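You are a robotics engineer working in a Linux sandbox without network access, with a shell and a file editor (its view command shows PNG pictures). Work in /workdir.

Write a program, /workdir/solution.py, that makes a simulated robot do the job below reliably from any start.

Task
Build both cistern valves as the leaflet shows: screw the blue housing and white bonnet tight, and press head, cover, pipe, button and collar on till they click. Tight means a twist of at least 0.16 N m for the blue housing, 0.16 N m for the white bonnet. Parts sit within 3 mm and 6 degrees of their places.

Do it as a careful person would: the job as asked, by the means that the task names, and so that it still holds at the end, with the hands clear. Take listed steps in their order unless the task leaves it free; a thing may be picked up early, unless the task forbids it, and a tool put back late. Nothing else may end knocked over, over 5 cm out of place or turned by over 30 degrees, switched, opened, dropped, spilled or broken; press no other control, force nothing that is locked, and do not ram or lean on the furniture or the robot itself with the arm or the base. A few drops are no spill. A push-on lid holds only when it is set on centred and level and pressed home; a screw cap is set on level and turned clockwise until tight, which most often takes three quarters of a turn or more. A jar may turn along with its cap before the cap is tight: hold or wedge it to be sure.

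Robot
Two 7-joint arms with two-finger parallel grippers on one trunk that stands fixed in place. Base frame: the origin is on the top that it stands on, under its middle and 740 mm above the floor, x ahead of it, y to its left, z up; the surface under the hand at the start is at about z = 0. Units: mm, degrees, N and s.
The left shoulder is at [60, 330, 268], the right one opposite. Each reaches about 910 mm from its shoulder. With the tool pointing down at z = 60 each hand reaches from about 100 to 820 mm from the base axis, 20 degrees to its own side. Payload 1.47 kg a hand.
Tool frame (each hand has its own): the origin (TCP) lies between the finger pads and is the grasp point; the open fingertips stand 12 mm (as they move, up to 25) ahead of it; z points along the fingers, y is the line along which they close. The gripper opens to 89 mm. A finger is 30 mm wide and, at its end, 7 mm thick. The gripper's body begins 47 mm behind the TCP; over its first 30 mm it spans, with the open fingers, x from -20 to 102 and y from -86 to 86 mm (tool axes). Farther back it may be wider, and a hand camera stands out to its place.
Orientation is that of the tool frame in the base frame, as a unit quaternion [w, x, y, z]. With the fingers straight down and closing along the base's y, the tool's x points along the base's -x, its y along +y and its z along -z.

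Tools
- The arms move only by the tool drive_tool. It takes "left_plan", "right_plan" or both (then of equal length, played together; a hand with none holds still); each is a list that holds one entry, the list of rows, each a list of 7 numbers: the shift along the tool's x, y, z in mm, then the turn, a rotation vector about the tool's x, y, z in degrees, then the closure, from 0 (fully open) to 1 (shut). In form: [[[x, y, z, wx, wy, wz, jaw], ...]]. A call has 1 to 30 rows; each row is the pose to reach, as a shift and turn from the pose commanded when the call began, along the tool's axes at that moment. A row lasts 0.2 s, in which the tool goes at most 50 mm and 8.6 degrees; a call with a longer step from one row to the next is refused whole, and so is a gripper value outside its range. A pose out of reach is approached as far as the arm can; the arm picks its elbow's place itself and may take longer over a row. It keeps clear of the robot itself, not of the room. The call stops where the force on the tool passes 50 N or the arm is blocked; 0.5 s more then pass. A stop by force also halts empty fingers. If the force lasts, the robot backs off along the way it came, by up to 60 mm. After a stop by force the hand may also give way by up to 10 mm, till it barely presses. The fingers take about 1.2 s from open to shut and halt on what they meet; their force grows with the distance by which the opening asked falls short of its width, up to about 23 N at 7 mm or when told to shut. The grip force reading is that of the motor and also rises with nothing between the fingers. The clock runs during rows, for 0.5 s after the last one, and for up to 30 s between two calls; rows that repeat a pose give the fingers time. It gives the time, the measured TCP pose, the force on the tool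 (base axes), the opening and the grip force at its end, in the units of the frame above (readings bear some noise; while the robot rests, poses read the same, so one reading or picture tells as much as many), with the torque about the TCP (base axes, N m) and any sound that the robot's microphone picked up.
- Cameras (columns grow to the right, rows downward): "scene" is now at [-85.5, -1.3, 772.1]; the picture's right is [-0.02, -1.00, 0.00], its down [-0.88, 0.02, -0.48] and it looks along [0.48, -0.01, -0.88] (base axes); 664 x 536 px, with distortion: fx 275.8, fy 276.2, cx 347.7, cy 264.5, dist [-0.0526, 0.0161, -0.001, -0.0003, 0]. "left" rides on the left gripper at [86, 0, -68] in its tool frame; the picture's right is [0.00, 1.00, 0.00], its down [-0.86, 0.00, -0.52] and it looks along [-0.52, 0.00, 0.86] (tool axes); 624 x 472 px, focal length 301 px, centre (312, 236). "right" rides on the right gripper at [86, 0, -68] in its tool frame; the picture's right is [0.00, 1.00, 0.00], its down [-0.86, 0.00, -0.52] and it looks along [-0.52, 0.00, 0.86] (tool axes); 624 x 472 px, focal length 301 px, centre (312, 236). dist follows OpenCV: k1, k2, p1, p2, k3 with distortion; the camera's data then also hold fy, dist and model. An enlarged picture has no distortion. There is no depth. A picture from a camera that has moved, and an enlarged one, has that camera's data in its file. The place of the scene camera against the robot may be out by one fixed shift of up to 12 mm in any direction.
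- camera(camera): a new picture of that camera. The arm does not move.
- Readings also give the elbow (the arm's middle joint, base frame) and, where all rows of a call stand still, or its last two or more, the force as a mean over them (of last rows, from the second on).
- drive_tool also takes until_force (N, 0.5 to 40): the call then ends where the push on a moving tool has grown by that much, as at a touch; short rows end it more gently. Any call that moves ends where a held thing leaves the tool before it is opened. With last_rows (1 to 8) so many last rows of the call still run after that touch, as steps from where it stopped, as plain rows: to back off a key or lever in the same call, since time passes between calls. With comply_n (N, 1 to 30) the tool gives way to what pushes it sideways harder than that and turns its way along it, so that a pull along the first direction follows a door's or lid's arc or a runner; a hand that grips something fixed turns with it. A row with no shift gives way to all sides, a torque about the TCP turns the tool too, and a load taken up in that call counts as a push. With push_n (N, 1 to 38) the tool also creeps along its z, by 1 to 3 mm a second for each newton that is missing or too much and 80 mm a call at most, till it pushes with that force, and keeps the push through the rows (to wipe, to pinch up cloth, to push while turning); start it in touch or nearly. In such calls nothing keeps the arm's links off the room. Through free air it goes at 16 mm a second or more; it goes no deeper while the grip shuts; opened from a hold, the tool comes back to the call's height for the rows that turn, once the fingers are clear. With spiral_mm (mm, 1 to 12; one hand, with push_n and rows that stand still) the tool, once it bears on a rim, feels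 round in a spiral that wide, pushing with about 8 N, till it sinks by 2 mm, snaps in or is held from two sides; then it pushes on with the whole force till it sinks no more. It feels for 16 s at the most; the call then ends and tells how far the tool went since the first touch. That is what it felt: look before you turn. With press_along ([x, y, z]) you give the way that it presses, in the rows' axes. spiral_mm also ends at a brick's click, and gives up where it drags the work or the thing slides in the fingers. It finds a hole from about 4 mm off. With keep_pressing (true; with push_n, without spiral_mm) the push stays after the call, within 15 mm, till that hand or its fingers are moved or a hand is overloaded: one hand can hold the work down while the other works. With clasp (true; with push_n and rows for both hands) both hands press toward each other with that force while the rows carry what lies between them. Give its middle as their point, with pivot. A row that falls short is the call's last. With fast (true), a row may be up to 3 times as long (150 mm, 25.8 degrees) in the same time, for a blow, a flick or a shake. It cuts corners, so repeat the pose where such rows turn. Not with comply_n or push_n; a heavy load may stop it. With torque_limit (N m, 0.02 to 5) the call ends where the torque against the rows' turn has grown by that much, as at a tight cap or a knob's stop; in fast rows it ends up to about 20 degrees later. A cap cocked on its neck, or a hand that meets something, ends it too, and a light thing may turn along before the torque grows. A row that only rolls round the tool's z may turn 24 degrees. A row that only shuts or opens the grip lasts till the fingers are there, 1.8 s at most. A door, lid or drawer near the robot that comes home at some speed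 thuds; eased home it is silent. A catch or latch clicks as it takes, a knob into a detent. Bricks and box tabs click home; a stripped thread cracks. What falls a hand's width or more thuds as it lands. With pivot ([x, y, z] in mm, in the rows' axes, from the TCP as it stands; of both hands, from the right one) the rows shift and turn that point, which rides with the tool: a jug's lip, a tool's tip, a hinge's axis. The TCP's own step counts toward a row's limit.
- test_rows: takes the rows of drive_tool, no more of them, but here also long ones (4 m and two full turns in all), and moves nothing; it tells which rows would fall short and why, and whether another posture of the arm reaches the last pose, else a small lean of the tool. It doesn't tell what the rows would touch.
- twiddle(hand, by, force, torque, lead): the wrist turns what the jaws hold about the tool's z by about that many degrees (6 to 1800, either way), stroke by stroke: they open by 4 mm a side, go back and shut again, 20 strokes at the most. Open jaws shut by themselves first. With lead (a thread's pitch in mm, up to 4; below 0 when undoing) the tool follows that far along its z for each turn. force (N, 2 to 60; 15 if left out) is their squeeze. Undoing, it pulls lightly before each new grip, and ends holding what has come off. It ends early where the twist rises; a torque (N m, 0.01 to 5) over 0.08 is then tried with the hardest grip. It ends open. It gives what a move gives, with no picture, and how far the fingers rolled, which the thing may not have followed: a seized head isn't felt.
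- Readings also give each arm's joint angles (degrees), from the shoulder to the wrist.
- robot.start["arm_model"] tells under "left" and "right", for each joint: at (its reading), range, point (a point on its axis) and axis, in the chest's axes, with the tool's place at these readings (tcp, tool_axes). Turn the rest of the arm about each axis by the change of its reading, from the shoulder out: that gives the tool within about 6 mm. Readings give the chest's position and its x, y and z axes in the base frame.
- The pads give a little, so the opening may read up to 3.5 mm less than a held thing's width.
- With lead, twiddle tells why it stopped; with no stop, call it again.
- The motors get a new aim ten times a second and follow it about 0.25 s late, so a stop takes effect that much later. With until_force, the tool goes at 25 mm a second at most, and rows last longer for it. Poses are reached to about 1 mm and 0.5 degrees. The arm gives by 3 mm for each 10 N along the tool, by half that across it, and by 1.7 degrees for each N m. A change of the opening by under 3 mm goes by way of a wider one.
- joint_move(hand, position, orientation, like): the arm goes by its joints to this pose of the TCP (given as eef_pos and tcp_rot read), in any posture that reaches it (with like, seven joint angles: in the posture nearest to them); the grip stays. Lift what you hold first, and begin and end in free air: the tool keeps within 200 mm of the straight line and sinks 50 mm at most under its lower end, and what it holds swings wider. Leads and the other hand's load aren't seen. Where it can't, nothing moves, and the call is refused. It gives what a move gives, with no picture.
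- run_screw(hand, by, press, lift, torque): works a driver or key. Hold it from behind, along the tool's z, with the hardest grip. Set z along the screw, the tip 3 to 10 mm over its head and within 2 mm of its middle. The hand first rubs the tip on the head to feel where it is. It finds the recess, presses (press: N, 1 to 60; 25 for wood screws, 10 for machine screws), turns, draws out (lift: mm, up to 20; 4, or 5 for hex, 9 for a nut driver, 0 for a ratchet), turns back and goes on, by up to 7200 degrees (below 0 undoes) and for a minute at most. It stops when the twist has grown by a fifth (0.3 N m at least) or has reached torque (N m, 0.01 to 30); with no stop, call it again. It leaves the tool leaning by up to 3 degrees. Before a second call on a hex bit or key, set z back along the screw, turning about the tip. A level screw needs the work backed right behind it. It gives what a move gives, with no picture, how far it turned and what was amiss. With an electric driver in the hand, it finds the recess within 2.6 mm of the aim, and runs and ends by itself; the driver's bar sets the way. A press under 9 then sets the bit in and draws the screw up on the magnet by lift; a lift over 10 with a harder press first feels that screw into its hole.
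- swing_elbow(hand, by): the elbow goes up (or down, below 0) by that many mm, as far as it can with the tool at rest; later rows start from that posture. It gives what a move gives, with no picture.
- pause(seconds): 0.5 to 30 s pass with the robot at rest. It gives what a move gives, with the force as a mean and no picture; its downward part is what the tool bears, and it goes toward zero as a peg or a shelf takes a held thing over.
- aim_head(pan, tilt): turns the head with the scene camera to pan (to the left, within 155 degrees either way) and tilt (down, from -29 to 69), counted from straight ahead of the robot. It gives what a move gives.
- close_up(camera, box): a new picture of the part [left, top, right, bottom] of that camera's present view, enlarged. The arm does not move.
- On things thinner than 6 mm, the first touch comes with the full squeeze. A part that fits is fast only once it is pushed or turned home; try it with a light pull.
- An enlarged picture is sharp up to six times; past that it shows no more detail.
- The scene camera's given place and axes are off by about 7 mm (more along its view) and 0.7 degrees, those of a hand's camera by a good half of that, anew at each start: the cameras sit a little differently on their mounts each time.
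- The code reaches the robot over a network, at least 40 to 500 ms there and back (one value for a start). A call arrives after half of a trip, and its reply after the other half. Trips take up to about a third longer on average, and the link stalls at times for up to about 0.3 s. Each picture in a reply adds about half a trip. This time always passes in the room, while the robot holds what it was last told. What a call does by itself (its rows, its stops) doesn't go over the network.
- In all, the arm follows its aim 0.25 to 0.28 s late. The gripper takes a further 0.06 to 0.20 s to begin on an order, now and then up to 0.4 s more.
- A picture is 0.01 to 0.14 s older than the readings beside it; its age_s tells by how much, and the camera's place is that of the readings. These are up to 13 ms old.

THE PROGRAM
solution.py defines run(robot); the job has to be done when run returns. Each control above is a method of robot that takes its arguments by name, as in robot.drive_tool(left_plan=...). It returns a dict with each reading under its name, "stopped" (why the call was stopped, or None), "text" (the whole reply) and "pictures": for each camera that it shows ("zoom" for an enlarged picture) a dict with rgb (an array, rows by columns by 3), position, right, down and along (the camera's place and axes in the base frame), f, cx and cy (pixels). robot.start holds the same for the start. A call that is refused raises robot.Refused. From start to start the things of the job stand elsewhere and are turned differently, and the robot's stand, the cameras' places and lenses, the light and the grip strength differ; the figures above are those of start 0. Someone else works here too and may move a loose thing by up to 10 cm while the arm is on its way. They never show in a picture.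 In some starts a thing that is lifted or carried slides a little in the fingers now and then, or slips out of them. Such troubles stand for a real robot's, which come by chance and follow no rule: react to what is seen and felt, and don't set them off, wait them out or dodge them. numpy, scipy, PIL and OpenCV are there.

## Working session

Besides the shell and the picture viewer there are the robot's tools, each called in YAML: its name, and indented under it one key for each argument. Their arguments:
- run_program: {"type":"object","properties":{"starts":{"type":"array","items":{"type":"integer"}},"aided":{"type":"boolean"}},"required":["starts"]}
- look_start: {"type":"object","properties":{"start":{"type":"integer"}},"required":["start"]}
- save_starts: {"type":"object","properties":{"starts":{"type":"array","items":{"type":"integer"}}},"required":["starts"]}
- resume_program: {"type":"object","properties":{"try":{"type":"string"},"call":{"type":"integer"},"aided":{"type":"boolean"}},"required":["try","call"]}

Start 0 reads:
time_s: 0.0
left_eef_pos: [367.9, 134.0, 349.8]
left_tcp_rot: [0.0, 0.0, 1.0, 0.0]
left_contact_force: [0.0, -0.2, -0.2]
left_torque: [0.03, -0.02, 0.04]
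left_gripper_width: 89.1
left_grip_force: 0.1
left_joint angles: [52.8, -22.9, -16.1, 118.5, -6.3, 83.7, -141.4]
left_elbow: [30.7, 395.2, 558.0]
right_eef_pos: [346.5, -182.5, 364.3]
right_tcp_rot: [0.0, 0.0, 1.0, 0.0]
right_contact_force: [0.1, -0.8, 0.6]
right_torque: [0.01, -0.01, -0.01]
right_gripper_width: 88.5
right_grip_force: 0.1
right_joint angles: [62.3, -33.7, -24.3, 121.7, -13.2, 89.6, -138.2]
right_elbow: [21.2, -449.2, 536.7]
chest position: [0.0, -0.1, 268.1]
chest axes: [[1.0, 0.0, 0.0], [0.0, 1.0, 0.0], [0.0, 0.0, 1.0]]
head pan, tilt: [-1.0, 61.5]
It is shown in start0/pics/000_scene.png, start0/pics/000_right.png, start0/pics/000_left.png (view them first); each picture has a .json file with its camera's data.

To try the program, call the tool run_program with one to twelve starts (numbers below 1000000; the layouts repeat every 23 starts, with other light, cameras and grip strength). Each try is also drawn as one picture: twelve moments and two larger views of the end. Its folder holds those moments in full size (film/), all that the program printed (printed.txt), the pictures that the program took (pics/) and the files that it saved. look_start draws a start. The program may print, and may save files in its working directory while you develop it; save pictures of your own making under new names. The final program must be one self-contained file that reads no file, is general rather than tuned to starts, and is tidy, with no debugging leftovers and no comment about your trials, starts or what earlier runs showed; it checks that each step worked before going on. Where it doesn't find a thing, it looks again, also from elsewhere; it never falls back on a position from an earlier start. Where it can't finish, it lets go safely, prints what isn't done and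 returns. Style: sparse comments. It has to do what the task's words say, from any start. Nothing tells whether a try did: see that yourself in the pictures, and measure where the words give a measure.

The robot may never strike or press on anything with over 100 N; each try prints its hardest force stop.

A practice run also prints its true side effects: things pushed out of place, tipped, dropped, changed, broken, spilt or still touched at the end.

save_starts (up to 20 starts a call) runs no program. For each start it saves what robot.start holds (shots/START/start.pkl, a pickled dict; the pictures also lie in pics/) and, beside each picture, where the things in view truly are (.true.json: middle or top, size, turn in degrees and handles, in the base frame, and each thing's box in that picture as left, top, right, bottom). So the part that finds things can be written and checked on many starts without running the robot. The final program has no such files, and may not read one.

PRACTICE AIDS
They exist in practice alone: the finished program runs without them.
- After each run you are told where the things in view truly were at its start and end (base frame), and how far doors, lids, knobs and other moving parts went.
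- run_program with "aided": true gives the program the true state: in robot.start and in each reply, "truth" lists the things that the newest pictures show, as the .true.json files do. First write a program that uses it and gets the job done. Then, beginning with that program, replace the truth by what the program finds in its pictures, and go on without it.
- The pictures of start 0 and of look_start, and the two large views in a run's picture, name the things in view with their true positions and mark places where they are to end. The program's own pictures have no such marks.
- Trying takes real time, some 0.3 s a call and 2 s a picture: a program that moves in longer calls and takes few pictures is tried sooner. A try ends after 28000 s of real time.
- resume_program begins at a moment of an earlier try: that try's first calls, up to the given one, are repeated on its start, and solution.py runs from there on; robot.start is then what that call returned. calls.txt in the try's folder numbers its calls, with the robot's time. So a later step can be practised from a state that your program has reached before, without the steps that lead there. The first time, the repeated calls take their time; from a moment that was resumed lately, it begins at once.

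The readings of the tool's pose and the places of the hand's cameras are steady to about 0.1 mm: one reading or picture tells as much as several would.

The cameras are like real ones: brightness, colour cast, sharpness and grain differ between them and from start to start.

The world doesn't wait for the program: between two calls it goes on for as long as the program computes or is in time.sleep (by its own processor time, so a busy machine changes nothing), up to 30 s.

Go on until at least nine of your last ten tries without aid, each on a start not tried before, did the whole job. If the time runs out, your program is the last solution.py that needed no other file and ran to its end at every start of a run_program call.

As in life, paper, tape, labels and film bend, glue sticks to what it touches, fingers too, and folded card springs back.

```bash
cd /workdir; ls -laR . | head -50; cat start0/pics/*.json; nproc; free -g; python3 -V; pip list 2>/dev/null
```

```text
.:
total 16
drwxr-xr-x  4 agent agent 4096 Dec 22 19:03 .
drwxr-xr-x 22 root  root  4096 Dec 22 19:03 ..
drwxr-xr-x  2 agent agent 4096 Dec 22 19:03 pics
drwxr-xr-x  3 agent agent 4096 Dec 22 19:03 start0

./pics:
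total 8
drwxr-xr-x 2 agent agent 4096 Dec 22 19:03 .
drwxr-xr-x 4 agent agent 4096 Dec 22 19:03 ..

./start0:
total 12
drwxr-xr-x 3 agent agent 4096 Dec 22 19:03 .
drwxr-xr-x 4 agent agent 4096 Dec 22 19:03 ..
drwxr-xr-x 2 agent agent 4096 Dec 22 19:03 pics

./start0/pics:
total 1244
drwxr-xr-x 2 agent agent   4096 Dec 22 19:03 .
drwxr-xr-x 3 agent agent   4096 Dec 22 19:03 ..
-rw-r--r-- 1 agent agent    194 Jan  1  1970 000_left.json
-rw-r--r-- 1 agent agent 391021 Jan  1  1970 000_left.png
-rw-r--r-- 1 agent agent    195 Jan  1  1970 000_right.json
-rw-r--r-- 1 agent agent 383010 Jan  1  1970 000_right.png
-rw-r--r-- 1 agent agent    273 Jan  1  1970 000_scene.json
-rw-r--r-- 1 agent agent 471135 Jan  1  1970 000_scene.png
{"position": [281.1, 134.7, 417.6], "right": [-0.0005, 1.0, -0.0004], "down": [0.8557, 0.0007, 0.5175], "along": [0.5175, -0.0001, -0.8557], "f": 300.9, "cx": 312.0, "cy": 236.0, "age_s": 0.029}{"position": [259.5, -182.2, 432.4], "right": [-0.0003, 1.0, -0.0006], "down": [0.8558, 0.0006, 0.5173], "along": [0.5173, -0.0003, -0.8558], "f": 300.9, "cx": 312.0, "cy": 236.0, "age_s": 0.018}{"position": [-85.5, -1.3, 772.1], "right": [-0.0175, -0.9998, 0.0], "down": [-0.8788, 0.0154, -0.4769], "along": [0.4768, -0.0083, -0.879], "f": 275.8, "cx": 347.7, "cy": 264.5, "fy": 276.2, "dist": [-0.0526, 0.0161, -0.001, -0.0003, 0], "model": "radial", "age_s": 0.048}2
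               total        used        free      shared  buff/cache   available
Mem:               3           0           3           0           0           3
Swap:              0           0           0
Python 3.13.15
```

View /workdir/start0/pics/000_scene.png

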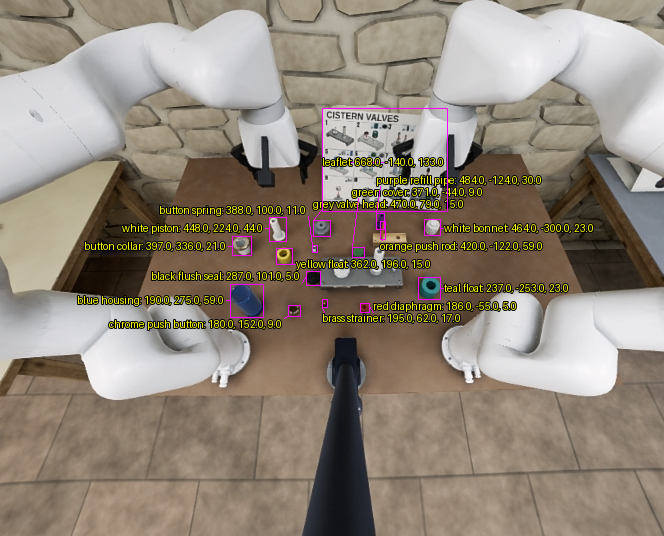

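View /workdir/start0/pics/000_right.png

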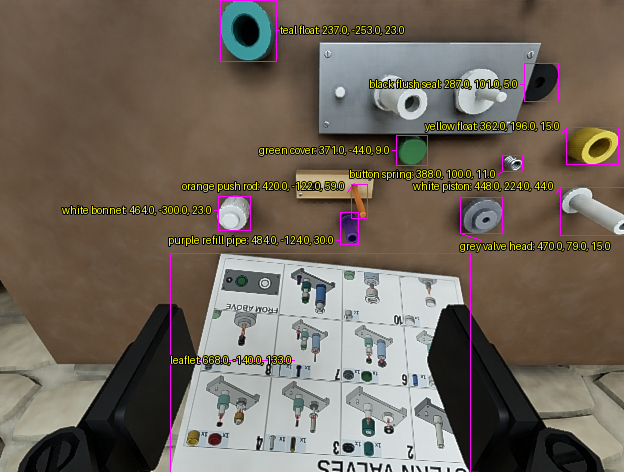

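View /workdir/start0/pics/000_left.png

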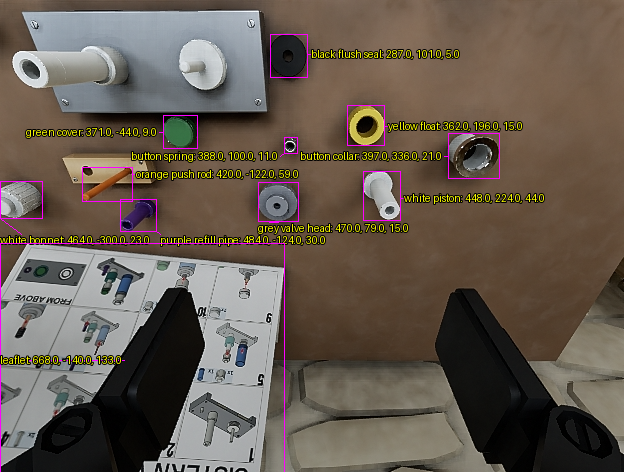

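save_starts:
  starts: [0,1,2,3,4,5,6,7,8,9,10,11,12,13,14,15,16,17,18,19]

```text
shots/0: start.pkl, pics/000_scene.true.json, pics/000_right.true.json, pics/000_left.true.json
shots/1: start.pkl, pics/000_scene.true.json, pics/000_right.true.json, pics/000_left.true.json
shots/2: start.pkl, pics/000_scene.true.json, pics/000_right.true.json, pics/000_left.true.json
shots/3: start.pkl, pics/000_scene.true.json, pics/000_right.true.json, pics/000_left.true.json
shots/4: start.pkl, pics/000_scene.true.json, pics/000_right.true.json, pics/000_left.true.json
shots/5: start.pkl, pics/000_scene.true.json, pics/000_right.true.json, pics/000_left.true.json
shots/6: start.pkl, pics/000_scene.true.json, pics/000_right.true.json, pics/000_left.true.json
shots/7: start.pkl, pics/000_scene.true.json, pics/000_right.true.json, pics/000_left.true.json
shots/8: start.pkl, pics/000_scene.true.json, pics/000_right.true.json, pics/000_left.true.json
shots/9: start.pkl, pics/000_scene.true.json, pics/000_right.true.json, pics/000_left.true.json
shots/10: start.pkl, pics/000_scene.true.json, pics/000_right.true.json, pics/000_left.true.json
shots/11: start.pkl, pics/000_scene.true.json, pics/000_right.true.json, pics/000_left.true.json
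shots/12: start.pkl, pics/000_scene.true.json, pics/000_right.true.json, pics/000_left.true.json
shots/13: start.pkl, pics/000_scene.true.json, pics/000_right.true.json, pics/000_left.true.json
shots/14: start.pkl, pics/000_scene.true.json, pics/000_right.true.json, pics/000_left.true.json
shots/15: start.pkl, pics/000_scene.true.json, pics/000_right.true.json, pics/000_left.true.json
shots/16: start.pkl, pics/000_scene.true.json, pics/000_right.true.json, pics/000_left.true.json
shots/17: start.pkl, pics/000_scene.true.json, pics/000_right.true.json, pics/000_left.true.json
shots/18: start.pkl, pics/000_scene.true.json, pics/000_right.true.json, pics/000_left.true.json
shots/19: start.pkl, pics/000_scene.true.json, pics/000_right.true.json, pics/000_left.true.json
```

```bash
cd /workdir; ls -R shots | head -30; cat shots/0/pics/*scene*.true.json; python3 -c "
import numpy, scipy, cv2, PIL; print(numpy.__version__, scipy.__version__, cv2.__version__, PIL.__version__)"
```

```text
shots:
0
1
10
11
12
13
14
15
16
17
18
19
2
3
4
5
6
7
8
9

shots/0:
pics
start.pkl

shots/0/pics:
000_left.json
000_left.png
000_left.true.json
{"time_s": 0.0, "things": [{"name": "black flush seal", "centre": [287.0, 101.0, 5.0], "size": [43.0, 43.0, 9.0], "yaw": -165.0, "tilt": 0, "foot_top_z": [0.0, 9.0], "box": [306, 271, 320, 285]}, {"name": "white piston", "centre": [448.0, 224.0, 44.0], "size": [42.0, 42.0, 87.0], "yaw": 44.0, "tilt": 0, "foot_top_z": [0.0, 87.0], "box": [269, 217, 286, 241]}, {"name": "yellow float", "centre": [362.0, 196.0, 15.0], "size": [43.0, 43.0, 30.0], "yaw": 129.0, "tilt": 0, "foot_top_z": [0.0, 30.0], "box": [276, 248, 292, 264]}, {"name": "orange push rod", "centre": [420.0, -122.0, 59.0], "size": [8.0, 8.0, 106.0], "yaw": -90.0, "tilt": 0, "foot_top_z": [6.0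, 112.0], "box": [380, 221, 385, 239]}, {"name": "button spring", "centre": [388.0, 100.0, 11.0], "size": [16.0, 16.0, 22.0], "yaw": 39.0, "tilt": 0, "foot_top_z": [0.0, 22.0], "box": [312, 245, 317, 252]}, {"name": "teal float", "centre": [237.0, -253.0, 23.0], "size": [54.0, 54.0, 45.0], "yaw": -106.0, "tilt": 0, "foot_top_z": [0.0, 45.0], "box": [418, 277, 440, 299]}, {"name": "brass strainer", "centre": [195.0, 62.0, 17.0], "size": [12.0, 12.0, 34.0], "yaw": -61.0, "tilt": 0, "foot_top_z": [0.0, 34.0], "box": [322, 299, 327, 307]}, {"name": "red diaphragm", "centre": [186.0, -55.0, 5.0], "size": [25.0, 25.0, 9.0], "yaw": 80.0, "tilt": 0, "foot_top_z": [0.0, 9.0], "box": [360, 303, 369, 312]}, {"name": "blue housing", "centre": [190.0, 275.0, 59.0], "size": [57.0, 57.0, 118.0], "yaw": 133.0, "tilt": 0, "foot_top_z": [0.0, 118.0], "box": [230, 284, 263, 317]}, {"name": "grey valve head", "centre": [470.0, 79.0, 15.0], "size": [57.0, 57.0, 30.0], "yaw": -44.0, "tilt": 0, "foot_top_z": [0.0, 30.0], "box": [313, 220, 330, 236]}, {"name": "chrome push button", "centre": [180.0, 152.0, 9.0], "size": [30.0, 30.0, 18.0], "yaw": 107.0, "tilt": 0, "foot_top_z": [0.0, 18.0], "box": [288, 305, 300, 316]}, {"name": "button collar", "centre": [397.0, 336.0, 21.0], "size": [52.0, 52.0, 42.0], "yaw": 152.0, "tilt": 0, "foot_top_z": [0.0, 42.0], "box": [232, 236, 251, 255]}, {"name": "white bonnet", "centre": [464.0, -300.0, 23.0], "size": [42.0, 42.0, 46.0], "yaw": 153.0, "tilt": 0, "foot_top_z": [0.0, 46.0], "box": [424, 219, 440, 235]}, {"name": "green cover", "centre": [371.0, -44.0, 9.0], "size": [38.0, 38.0, 18.0], "yaw": 176.0, "tilt": 0, "foot_top_z": [0.0, 18.0], "box": [352, 247, 364, 257]}, {"name": "purple refill pipe", "centre": [484.0, -124.0, 30.0], "size": [27.0, 27.0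, 60.0], "yaw": 32.0, "tilt": 0, "foot_top_z": [0.0, 60.0], "box": [376, 213, 384, 229]}, {"name": "leaflet", "centre": [668.0, -140.0, 133.0], "size": [420.0, 193.0, 265.0], "yaw": -97.0, "tilt": 0, "foot_top_z": [0.0, 265.0], "box": [322, 108, 447, 211]}]}2.3.5 1.16.1 4.12.0 12.3.0
```

```bash
cd /workdir; python3 -c "
import pickle, numpy as np
s=pickle.load(open('shots/0/start.pkl','rb'))
for k,v in s.items():
    if k=='pictures':
        for c,p in v.items(): print(c,{a:(b.shape if hasattr(b,'shape') and b.ndim>1 else b) for a,b in p.items()})
    else: print(k, ':', v)
"
python3 - <<'E'
from PIL import Image
ims=[Image.open(f'/workdir/shots/{i}/pics/000_scene.png') for i in range(12)]
print([i.size for i in ims])
W=Image.new('RGB',(4*480,3*360))
for k,im in enumerate(ims):
    w,h=im.size
    W.paste(im.crop((w//2-160,h//2-170,w//2+160,h//2+70)).resize((480,360),Image.LANCZOS),((k%4)*480,(k//4)*360))
W.save('/tmp/m.png')
E
```

```text
stopped : None
text : time_s: 0.0
left_eef_pos: [367.9, 134.0, 349.8]
left_tcp_rot: [0.0, 0.0, 1.0, 0.0]
left_contact_force: [0.0, -0.2, -0.2]
left_torque: [0.03, -0.02, 0.04]
left_gripper_width: 89.1
left_grip_force: 0.1
left_joint angles: [52.8, -22.9, -16.1, 118.5, -6.3, 83.7, -141.4]
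left_elbow: [30.7, 395.2, 558.0]
right_eef_pos: [346.5, -182.5, 364.3]
right_tcp_rot: [0.0, 0.0, 1.0, 0.0]
right_contact_force: [0.1, -0.8, 0.6]
right_torque: [0.01, -0.01, -0.01]
right_gripper_width: 88.5
right_grip_force: 0.1
right_joint angles: [62.3, -33.7, -24.3, 121.7, -13.2, 89.6, -138.2]
right_elbow: [21.2, -449.2, 536.7]
chest position: [0.0, -0.1, 268.1]
chest axes: [[1.0, 0.0, 0.0], [0.0, 1.0, 0.0], [0.0, 0.0, 1.0]]
head pan, tilt: [-1.0, 61.5]
time_s : 0.0
left_eef_pos : [367.9, 134.0, 349.8]
left_tcp_rot : [0.0, 0.0, 1.0, 0.0]
left_contact_force : [0.0, -0.2, -0.2]
left_torque : [0.03, -0.02, 0.04]
left_gripper_width : 89.1
left_grip_force : 0.1
left_joint angles : [52.8, -22.9, -16.1, 118.5, -6.3, 83.7, -141.4]
left_elbow : [30.7, 395.2, 558.0]
right_eef_pos : [346.5, -182.5, 364.3]
right_tcp_rot : [0.0, 0.0, 1.0, 0.0]
right_contact_force : [0.1, -0.8, 0.6]
right_torque : [0.01, -0.01, -0.01]
right_gripper_width : 88.5
right_grip_force : 0.1
right_joint angles : [62.3, -33.7, -24.3, 121.7, -13.2, 89.6, -138.2]
right_elbow : [21.2, -449.2, 536.7]
chest position : [0.0, -0.1, 268.1]
chest axes : [[1.0, 0.0, 0.0], [0.0, 1.0, 0.0], [0.0, 0.0, 1.0]]
head pan, tilt : [-1.0, 61.5]
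scene {'position': array([-85.5,  -1.3, 772.1]), 'right': array([-0.0175, -0.9998,  0.    ]), 'down': array([-0.8788,  0.0154, -0.4769]), 'along': array([ 0.4768, -0.0083, -0.879 ]), 'f': 275.8, 'cx': 347.7, 'cy': 264.5, 'fy': 276.2, 'dist': array([-0.0526,  0.0161, -0.001 , -0.0003,  0.    ]), 'model': 'radial', 'age_s': 0.048, 'rgb': (536, 664, 3)}
right {'position': array([ 259.5, -182.2,  432.4]), 'right': array([-3.e-04,  1.e+00, -6.e-04]), 'down': array([8.558e-01, 6.000e-04, 5.173e-01]), 'along': array([ 5.173e-01, -3.000e-04, -8.558e-01]), 'f': 300.9, 'cx': 312.0, 'cy': 236.0, 'age_s': 0.018, 'rgb': (472, 624, 3)}
left {'position': array([281.1, 134.7, 417.6]), 'right': array([-5.e-04,  1.e+00, -4.e-04]), 'down': array([8.557e-01, 7.000e-04, 5.175e-01]), 'along': array([ 5.175e-01, -1.000e-04, -8.557e-01]), 'f': 300.9, 'cx': 312.0, 'cy': 236.0, 'age_s': 0.029, 'rgb': (472, 624, 3)}
arm_model : {'left': {'at': [52.81, -22.94, -16.09, 118.45, -6.25, 83.73, -141.37], 'range': [[-175.0, 175.0], [-116.0, 118.0], [-175.0, 175.0], [-3.0, 181.0], [-175.0, 175.0], [-95.0, 178.0], [-175.0, 175.0]], 'point': [[60.0, 330.0, 0.0], [60.0, 330.0, 0.0], [-9.0, 421.0, 269.9], [30.6, 392.8, 289.5], [308.4, 181.6, 328.6], [308.4, 181.6, 328.6], [367.8, 134.2, 231.6]], 'axis': [[0.0, 0.0, -1.0], [0.7966, 0.6045, 0.0], [0.2356, -0.3106, -0.9209], [0.6112, 0.7841, -0.108], [-0.7766, 0.6205, 0.1094], [0.6242, 0.7812, 0.0002], [-0.0001, -0.0003, 1.0]], 'slides': [False, False, False, False, False, False, False], 'tcp': [367.8, 134.2, 81.8], 'tool_axes': [[-1.0, 0.0, -0.0001], [0.0, 1.0, 0.0003], [0.0001, 0.0003, -1.0]]}, 'right': {'at': [62.29, -33.67, -24.32, 121.71, -13.21, 89.57, -138.21], 'range': [[-175.0, 175.0], [-116.0, 118.0], [-175.0, 175.0], [-3.0, 181.0], [-175.0, 175.0], [-95.0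, 178.0], [-175.0, 175.0]], 'point': [[60.0, -330.0, 0.0], [60.0, -330.0, 0.0], [-15.5, -473.8, 243.9], [22.1, -448.6, 270.4], [289.7, -233.2, 343.3], [289.7, -233.2, 343.3], [346.4, -182.6, 246.3]], 'axis': [[0.0, 0.0, 1.0], [-0.8853, 0.4649, 0.0], [-0.2578, -0.4909, 0.8322], [-0.6474, 0.7271, 0.2283], [0.7456, 0.6663, -0.0076], [-0.6663, 0.7456, -0.0002], [0.0001, -0.0002, -1.0]], 'slides': [False, False, False, False, False, False, False], 'tcp': [346.4, -182.6, 96.5], 'tool_axes': [[-1.0, 0.0001, -0.0001], [0.0001, 1.0, -0.0002], [0.0001, -0.0002, -1.0]]}}
[(664, 536), (664, 536), (664, 536), (664, 536), (664, 536), (664, 536), (664, 536), (664, 536), (664, 536), (664, 536), (664, 536), (664, 536)]
```

View /tmp/m.png

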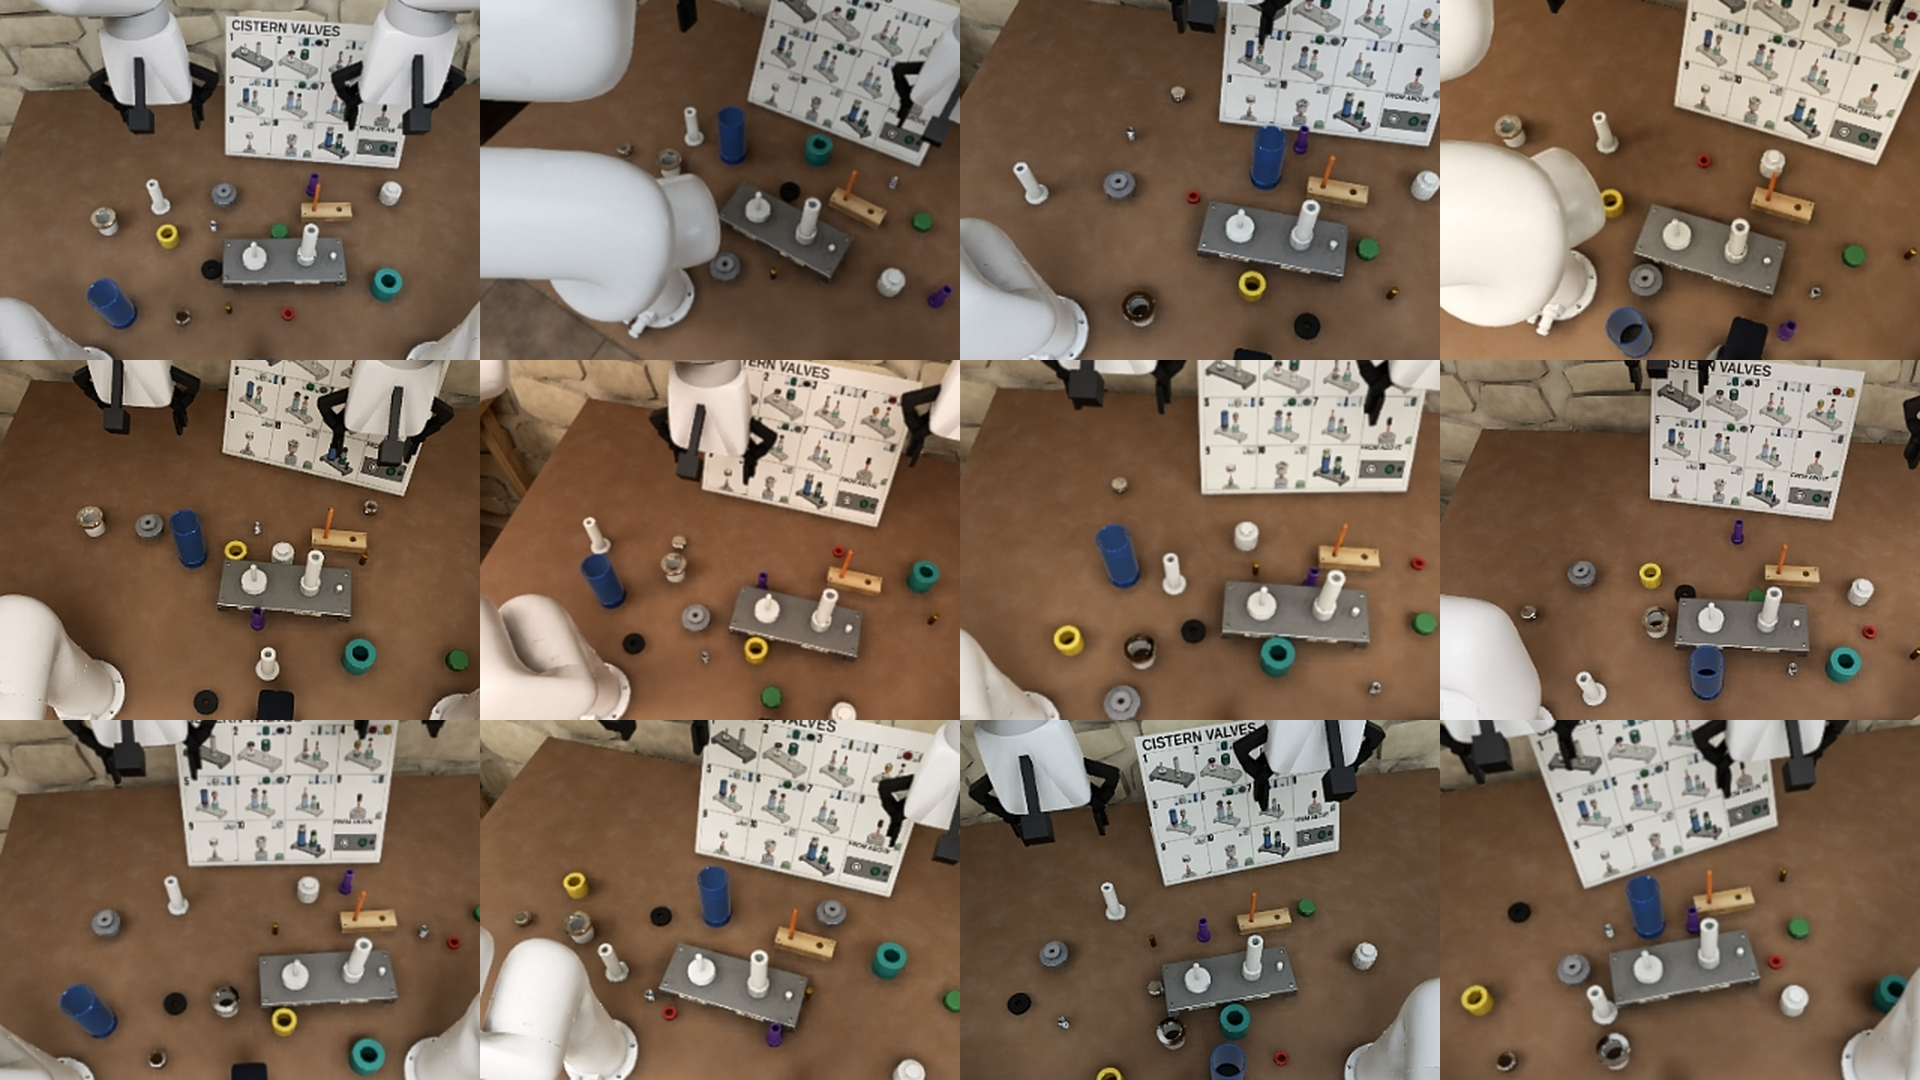

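```bash
cd /workdir; cat > solution.py <<'E'
import numpy as np
from PIL import Image
def run(robot):
    rows=[[0,0,-8*i,0,2.2*i,0,0] for i in range(1,9)]
    r=robot.drive_tool(right_plan=[rows])
    print(r['text'])
    print({k:type(v) for k,v in r.items()})
    print(list(r['pictures']))
    r=robot.camera(camera='right')
    print(r['text'])
    r=robot.close_up(camera='right',box=[100,100,520,420])
    print(r['text'])
    print({a:(b.shape if hasattr(b,'shape') and b.ndim>1 else b) for a,b in r['pictures']['zoom'].items()})
E
```

```text
(no output)
```

run_program:
  starts: [0]

```text
start 0: the program ran to its end; ended at 3 s after 3 calls; force stops 0; side effects: none; picture: runs/002_start0/film.png
truly, at the start (base frame, mm): black flush seal middle [287.0, 101.0, 5.0], turned -165.0 degrees; white piston middle [448.0, 224.0, 44.0], turned 44.0 degrees; yellow float middle [362.0, 196.0, 15.0], turned 129.0 degrees; orange push rod middle [420.0, -122.0, 59.0], turned -90.0 degrees; button spring middle [388.0, 100.0, 11.0], turned 39.0 degrees; teal float middle [237.0, -253.0, 23.0], turned -106.0 degrees; brass strainer middle [195.0, 62.0, 17.0], turned -61.0 degrees; red diaphragm middle [186.0, -55.0, 5.0], turned 80.0 degrees; blue housing middle [190.0, 275.0, 59.0], turned 133.0 degrees; grey valve head middle [470.0, 79.0, 15.0], turned -44.0 degrees; chrome push button middle [180.0, 152.0, 9.0], turned 107.0 degrees; button collar middle [397.0, 336.0, 21.0], turned 152.0 degrees; white bonnet middle [464.0, -300.0, 23.0], turned 153.0 degrees; green cover middle [371.0, -44.0, 9.0], turned 176.0 degrees; purple refill pipe middle [484.0, -124.0, 30.0], turned 32.0 degrees; leaflet middle [668.0, -140.0, 133.0], turned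 -97.0 degrees
truly, at the end (base frame, mm): black flush seal middle [287.0, 101.0, 5.0], turned -165.0 degrees; white piston middle [448.0, 224.0, 44.0], turned 44.0 degrees; yellow float middle [362.0, 196.0, 15.0], turned 129.0 degrees; orange push rod middle [420.0, -122.0, 59.0], turned -90.0 degrees; button spring middle [388.0, 100.0, 11.0], turned 39.0 degrees; teal float middle [237.0, -253.0, 23.0], turned -106.0 degrees; brass strainer middle [195.0, 62.0, 17.0], turned -61.0 degrees; red diaphragm middle [186.0, -55.0, 5.0], turned 80.0 degrees; blue housing middle [190.0, 275.0, 59.0], turned 133.0 degrees; grey valve head middle [470.0, 79.0, 15.0], turned -44.0 degrees; chrome push button middle [180.0, 152.0, 9.0], turned 107.0 degrees; button collar middle [397.0, 336.0, 21.0], turned 152.0 degrees; white bonnet middle [464.0, -300.0, 23.0], turned 153.0 degrees; green cover middle [371.0, -44.0, 9.0], turned 176.0 degrees; purple refill pipe middle [484.0, -124.0, 30.0], turned 32.0 degrees
time_s: 2.2
left_eef_pos: [367.9, 134.0, 349.7]
left_tcp_rot: [0.0, 0.0, 1.0, 0.0]
left_contact_force: [1.0, 0.0, 0.2]
left_torque: [-0.01, 0.0, 0.02]
left_gripper_width: 89.1
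left_grip_force: 0.0
left_joint angles: [52.8, -22.9, -16.1, 118.4, -6.3, 83.7, -141.4]
left_elbow: [30.7, 395.2, 558.0]
right_eef_pos: [345.7, -182.0, 428.5]
right_tcp_rot: [-0.153, 0.0, 0.988, -0.002]
right_contact_force: [0.3, -0.1, -0.7]
right_torque: [0.01, 0.02, 0.0]
right_gripper_width: 88.5
right_grip_force: 0.0
right_joint angles: [64.9, -16.3, -34.2, 95.8, 0.2, 112.8, -147.0]
right_elbow: [70.2, -379.9, 560.9]
right joints allow a turn about the tool's z of: [330.0, -30.0]
chest position: [0.0, -0.1, 268.1]
chest axes: [[1.0, 0.0, 0.0], [0.0, 1.0, 0.0], [0.0, 0.0, 1.0]]
head pan, tilt: [-1.0, 61.5]
{'stopped': <class 'NoneType'>, 'text': <class 'str'>, 'time_s': <class 'float'>, 'left_eef_pos': <class 'list'>, 'left_tcp_rot': <class 'list'>, 'left_contact_force': <class 'list'>, 'left_torque': <class 'list'>, 'left_gripper_width': <class 'float'>, 'left_grip_force': <class 'float'>, 'left_joint angles': <class 'list'>, 'left_elbow': <class 'list'>, 'right_eef_pos': <class 'list'>, 'right_tcp_rot': <class 'list'>, 'right_contact_force': <class 'list'>, 'right_torque': <class 'list'>, 'right_gripper_width': <class 'float'>, 'right_grip_force': <class 'float'>, 'right_joint angles': <class 'list'>, 'right_elbow': <class 'list'>, "right joints allow a turn about the tool's z of": <class 'list'>, 'chest position': <class 'list'>, 'chest axes': <class 'list'>, 'head pan, tilt': <class 'list'>, 'pictures': <class 'dict'>}
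[]
taken
1.47 times; it has an f, cx and cy of its own
{'position': array([ 283.6, -181.5,  519.2]), 'right': array([-9.0e-04,  1.0e+00, -3.8e-03]), 'down': array([0.9723, 0.0018, 0.234 ]), 'along': array([ 0.234 , -0.0036, -0.9723]), 'f': 443.8, 'cx': 314.9, 'cy': 200.6, 'age_s': 0.04, 'rgb': (472, 624, 3)}
```

```bash
cd /workdir; ls -R runs/002_start0; cat runs/002_start0/calls.txt; cat > solution.py <<'E'
import numpy as np
from PIL import Image
def run(robot):
    rows=[[0,5*i,0*i,0,-3.5*i,0,0] for i in range(1,9)]
    r=robot.drive_tool(right_plan=[rows])
    r=robot.camera(camera='right')
    for y in range(0,400,85):
        for x in range(90,500,110):
            r=robot.close_up(camera='right',box=[x,y,x+132,y+100])
    print(r['text'])
E
```

```text
runs/002_start0:
calls.txt
film
film.png
pics
printed.txt
solution.py

runs/002_start0/film:
00_0s.png
01_0s.png
02_0s.png
03_0s.png
04_0s.png
05_0s.png
06_3s.png
07_3s.png
08_3s.png
09_3s.png
10_3s.png
11_3s.png

runs/002_start0/pics:
000_left.json
000_left.png
000_right.json
000_right.png
000_scene.json
000_scene.png
002_right.json
002_right.png
003_zoom.json
003_zoom.png
1 2.2 s drive_tool
2 2.3 s camera
3 2.5 s close_up
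```

run_program:
  starts: [0]

```text
start 0: the program ran to its end; ended at 5 s after 22 calls; force stops 0; side effects: none; picture: runs/003_start0/film.png
truly, at the start (base frame, mm): black flush seal middle [287.0, 101.0, 5.0], turned -165.0 degrees; white piston middle [448.0, 224.0, 44.0], turned 44.0 degrees; yellow float middle [362.0, 196.0, 15.0], turned 129.0 degrees; orange push rod middle [420.0, -122.0, 59.0], turned -90.0 degrees; button spring middle [388.0, 100.0, 11.0], turned 39.0 degrees; teal float middle [237.0, -253.0, 23.0], turned -106.0 degrees; brass strainer middle [195.0, 62.0, 17.0], turned -61.0 degrees; red diaphragm middle [186.0, -55.0, 5.0], turned 80.0 degrees; blue housing middle [190.0, 275.0, 59.0], turned 133.0 degrees; grey valve head middle [470.0, 79.0, 15.0], turned -44.0 degrees; chrome push button middle [180.0, 152.0, 9.0], turned 107.0 degrees; button collar middle [397.0, 336.0, 21.0], turned 152.0 degrees; white bonnet middle [464.0, -300.0, 23.0], turned 153.0 degrees; green cover middle [371.0, -44.0, 9.0], turned 176.0 degrees; purple refill pipe middle [484.0, -124.0, 30.0], turned 32.0 degrees; leaflet middle [668.0, -140.0, 133.0], turned -97.0 degrees
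truly, at the end (base frame, mm): black flush seal middle [287.0, 101.0, 5.0], turned -165.0 degrees; white piston middle [448.0, 224.0, 44.0], turned 44.0 degrees; yellow float middle [362.0, 196.0, 15.0], turned 129.0 degrees; orange push rod middle [420.0, -122.0, 59.0], turned -90.0 degrees; button spring middle [388.0, 100.0, 11.0], turned 39.0 degrees; teal float middle [237.0, -253.0, 23.0], turned -106.0 degrees; brass strainer middle [195.0, 62.0, 17.0], turned -61.0 degrees; red diaphragm middle [186.0, -55.0, 5.0], turned 80.0 degrees; blue housing middle [190.0, 275.0, 59.0], turned 133.0 degrees; grey valve head middle [470.0, 79.0, 15.0], turned -44.0 degrees; chrome push button middle [180.0, 152.0, 9.0], turned 107.0 degrees; button collar middle [397.0, 336.0, 21.0], turned 152.0 degrees; white bonnet middle [464.0, -300.0, 23.0], turned 153.0 degrees; green cover middle [371.0, -44.0, 9.0], turned 176.0 degrees; purple refill pipe middle [484.0, -124.0, 30.0], turned 32.0 degrees; leaflet middle [668.0, -140.0, 133.0], turned -97.0 degrees
4.72 times; it has an f, cx and cy of its own
```

View /workdir/runs/003_start0/pics/002_right.png

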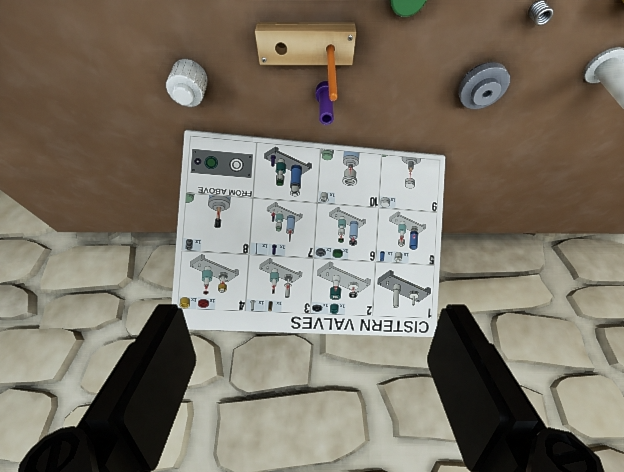

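```bash
cd /workdir; ls runs/003_start0/pics; python3 - <<'E'
from PIL import Image
import glob, json, numpy as np, cv2
fs=sorted(glob.glob('/workdir/runs/003_start0/pics/*zoom.png'))
# mosaic onto the main camera plane x4.5
m=json.load(open('/workdir/runs/003_start0/pics/002_right.json'))
S=4.7
out=np.zeros((int(472*S),int(624*S),3),np.uint8)
def KR(j,s=1):
    K=np.array([[j['f']*s,0,j['cx']*s],[0,j['f']*s,j['cy']*s],[0,0,1]]);R=np.array([j['right'],j['down'],j['along']]);return K@R
for f in fs:
    j=json.load(open(f[:-3]+'json'))
    H=KR(m,S)@np.linalg.inv(KR(j))
    im=cv2.imread(f)
    w=cv2.warpPerspective(im,H,out.shape[1::-1]); k=cv2.warpPerspective(np.ones(im.shape[:2],np.uint8),H,out.shape[1::-1],flags=cv2.INTER_NEAREST)
    k=cv2.erode(k,np.ones((5,5)))
    out[k>0]=w[k>0]
out=out[::-1,::-1]
cv2.imwrite('/workdir/pics/leaflet.png',out)
print(out.shape, j)
E
```

```text
000_left.json
000_left.png
000_right.json
000_right.png
000_scene.json
000_scene.png
002_right.json
002_right.png
003_zoom.json
003_zoom.png
004_zoom.json
004_zoom.png
005_zoom.json
005_zoom.png
006_zoom.json
006_zoom.png
007_zoom.json
007_zoom.png
008_zoom.json
008_zoom.png
009_zoom.json
009_zoom.png
010_zoom.json
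010_zoom.png
011_zoom.json
011_zoom.png
012_zoom.json
012_zoom.png
013_zoom.json
013_zoom.png
014_zoom.json
014_zoom.png
015_zoom.json
015_zoom.png
016_zoom.json
016_zoom.png
017_zoom.json
017_zoom.png
018_zoom.json
018_zoom.png
019_zoom.json
019_zoom.png
020_zoom.json
020_zoom.png
021_zoom.json
021_zoom.png
023_zoom.json
023_zoom.png
(2218, 2932, 3) {'position': [237.6, -142.4, 383.9], 'right': [-0.0016, 1.0, -0.0003], 'down': [0.5159, 0.0011, 0.8567], 'along': [0.8567, 0.0012, -0.5159], 'f': 1420.3, 'cx': -509.3, 'cy': -490.9, 'age_s': 0.035}
```

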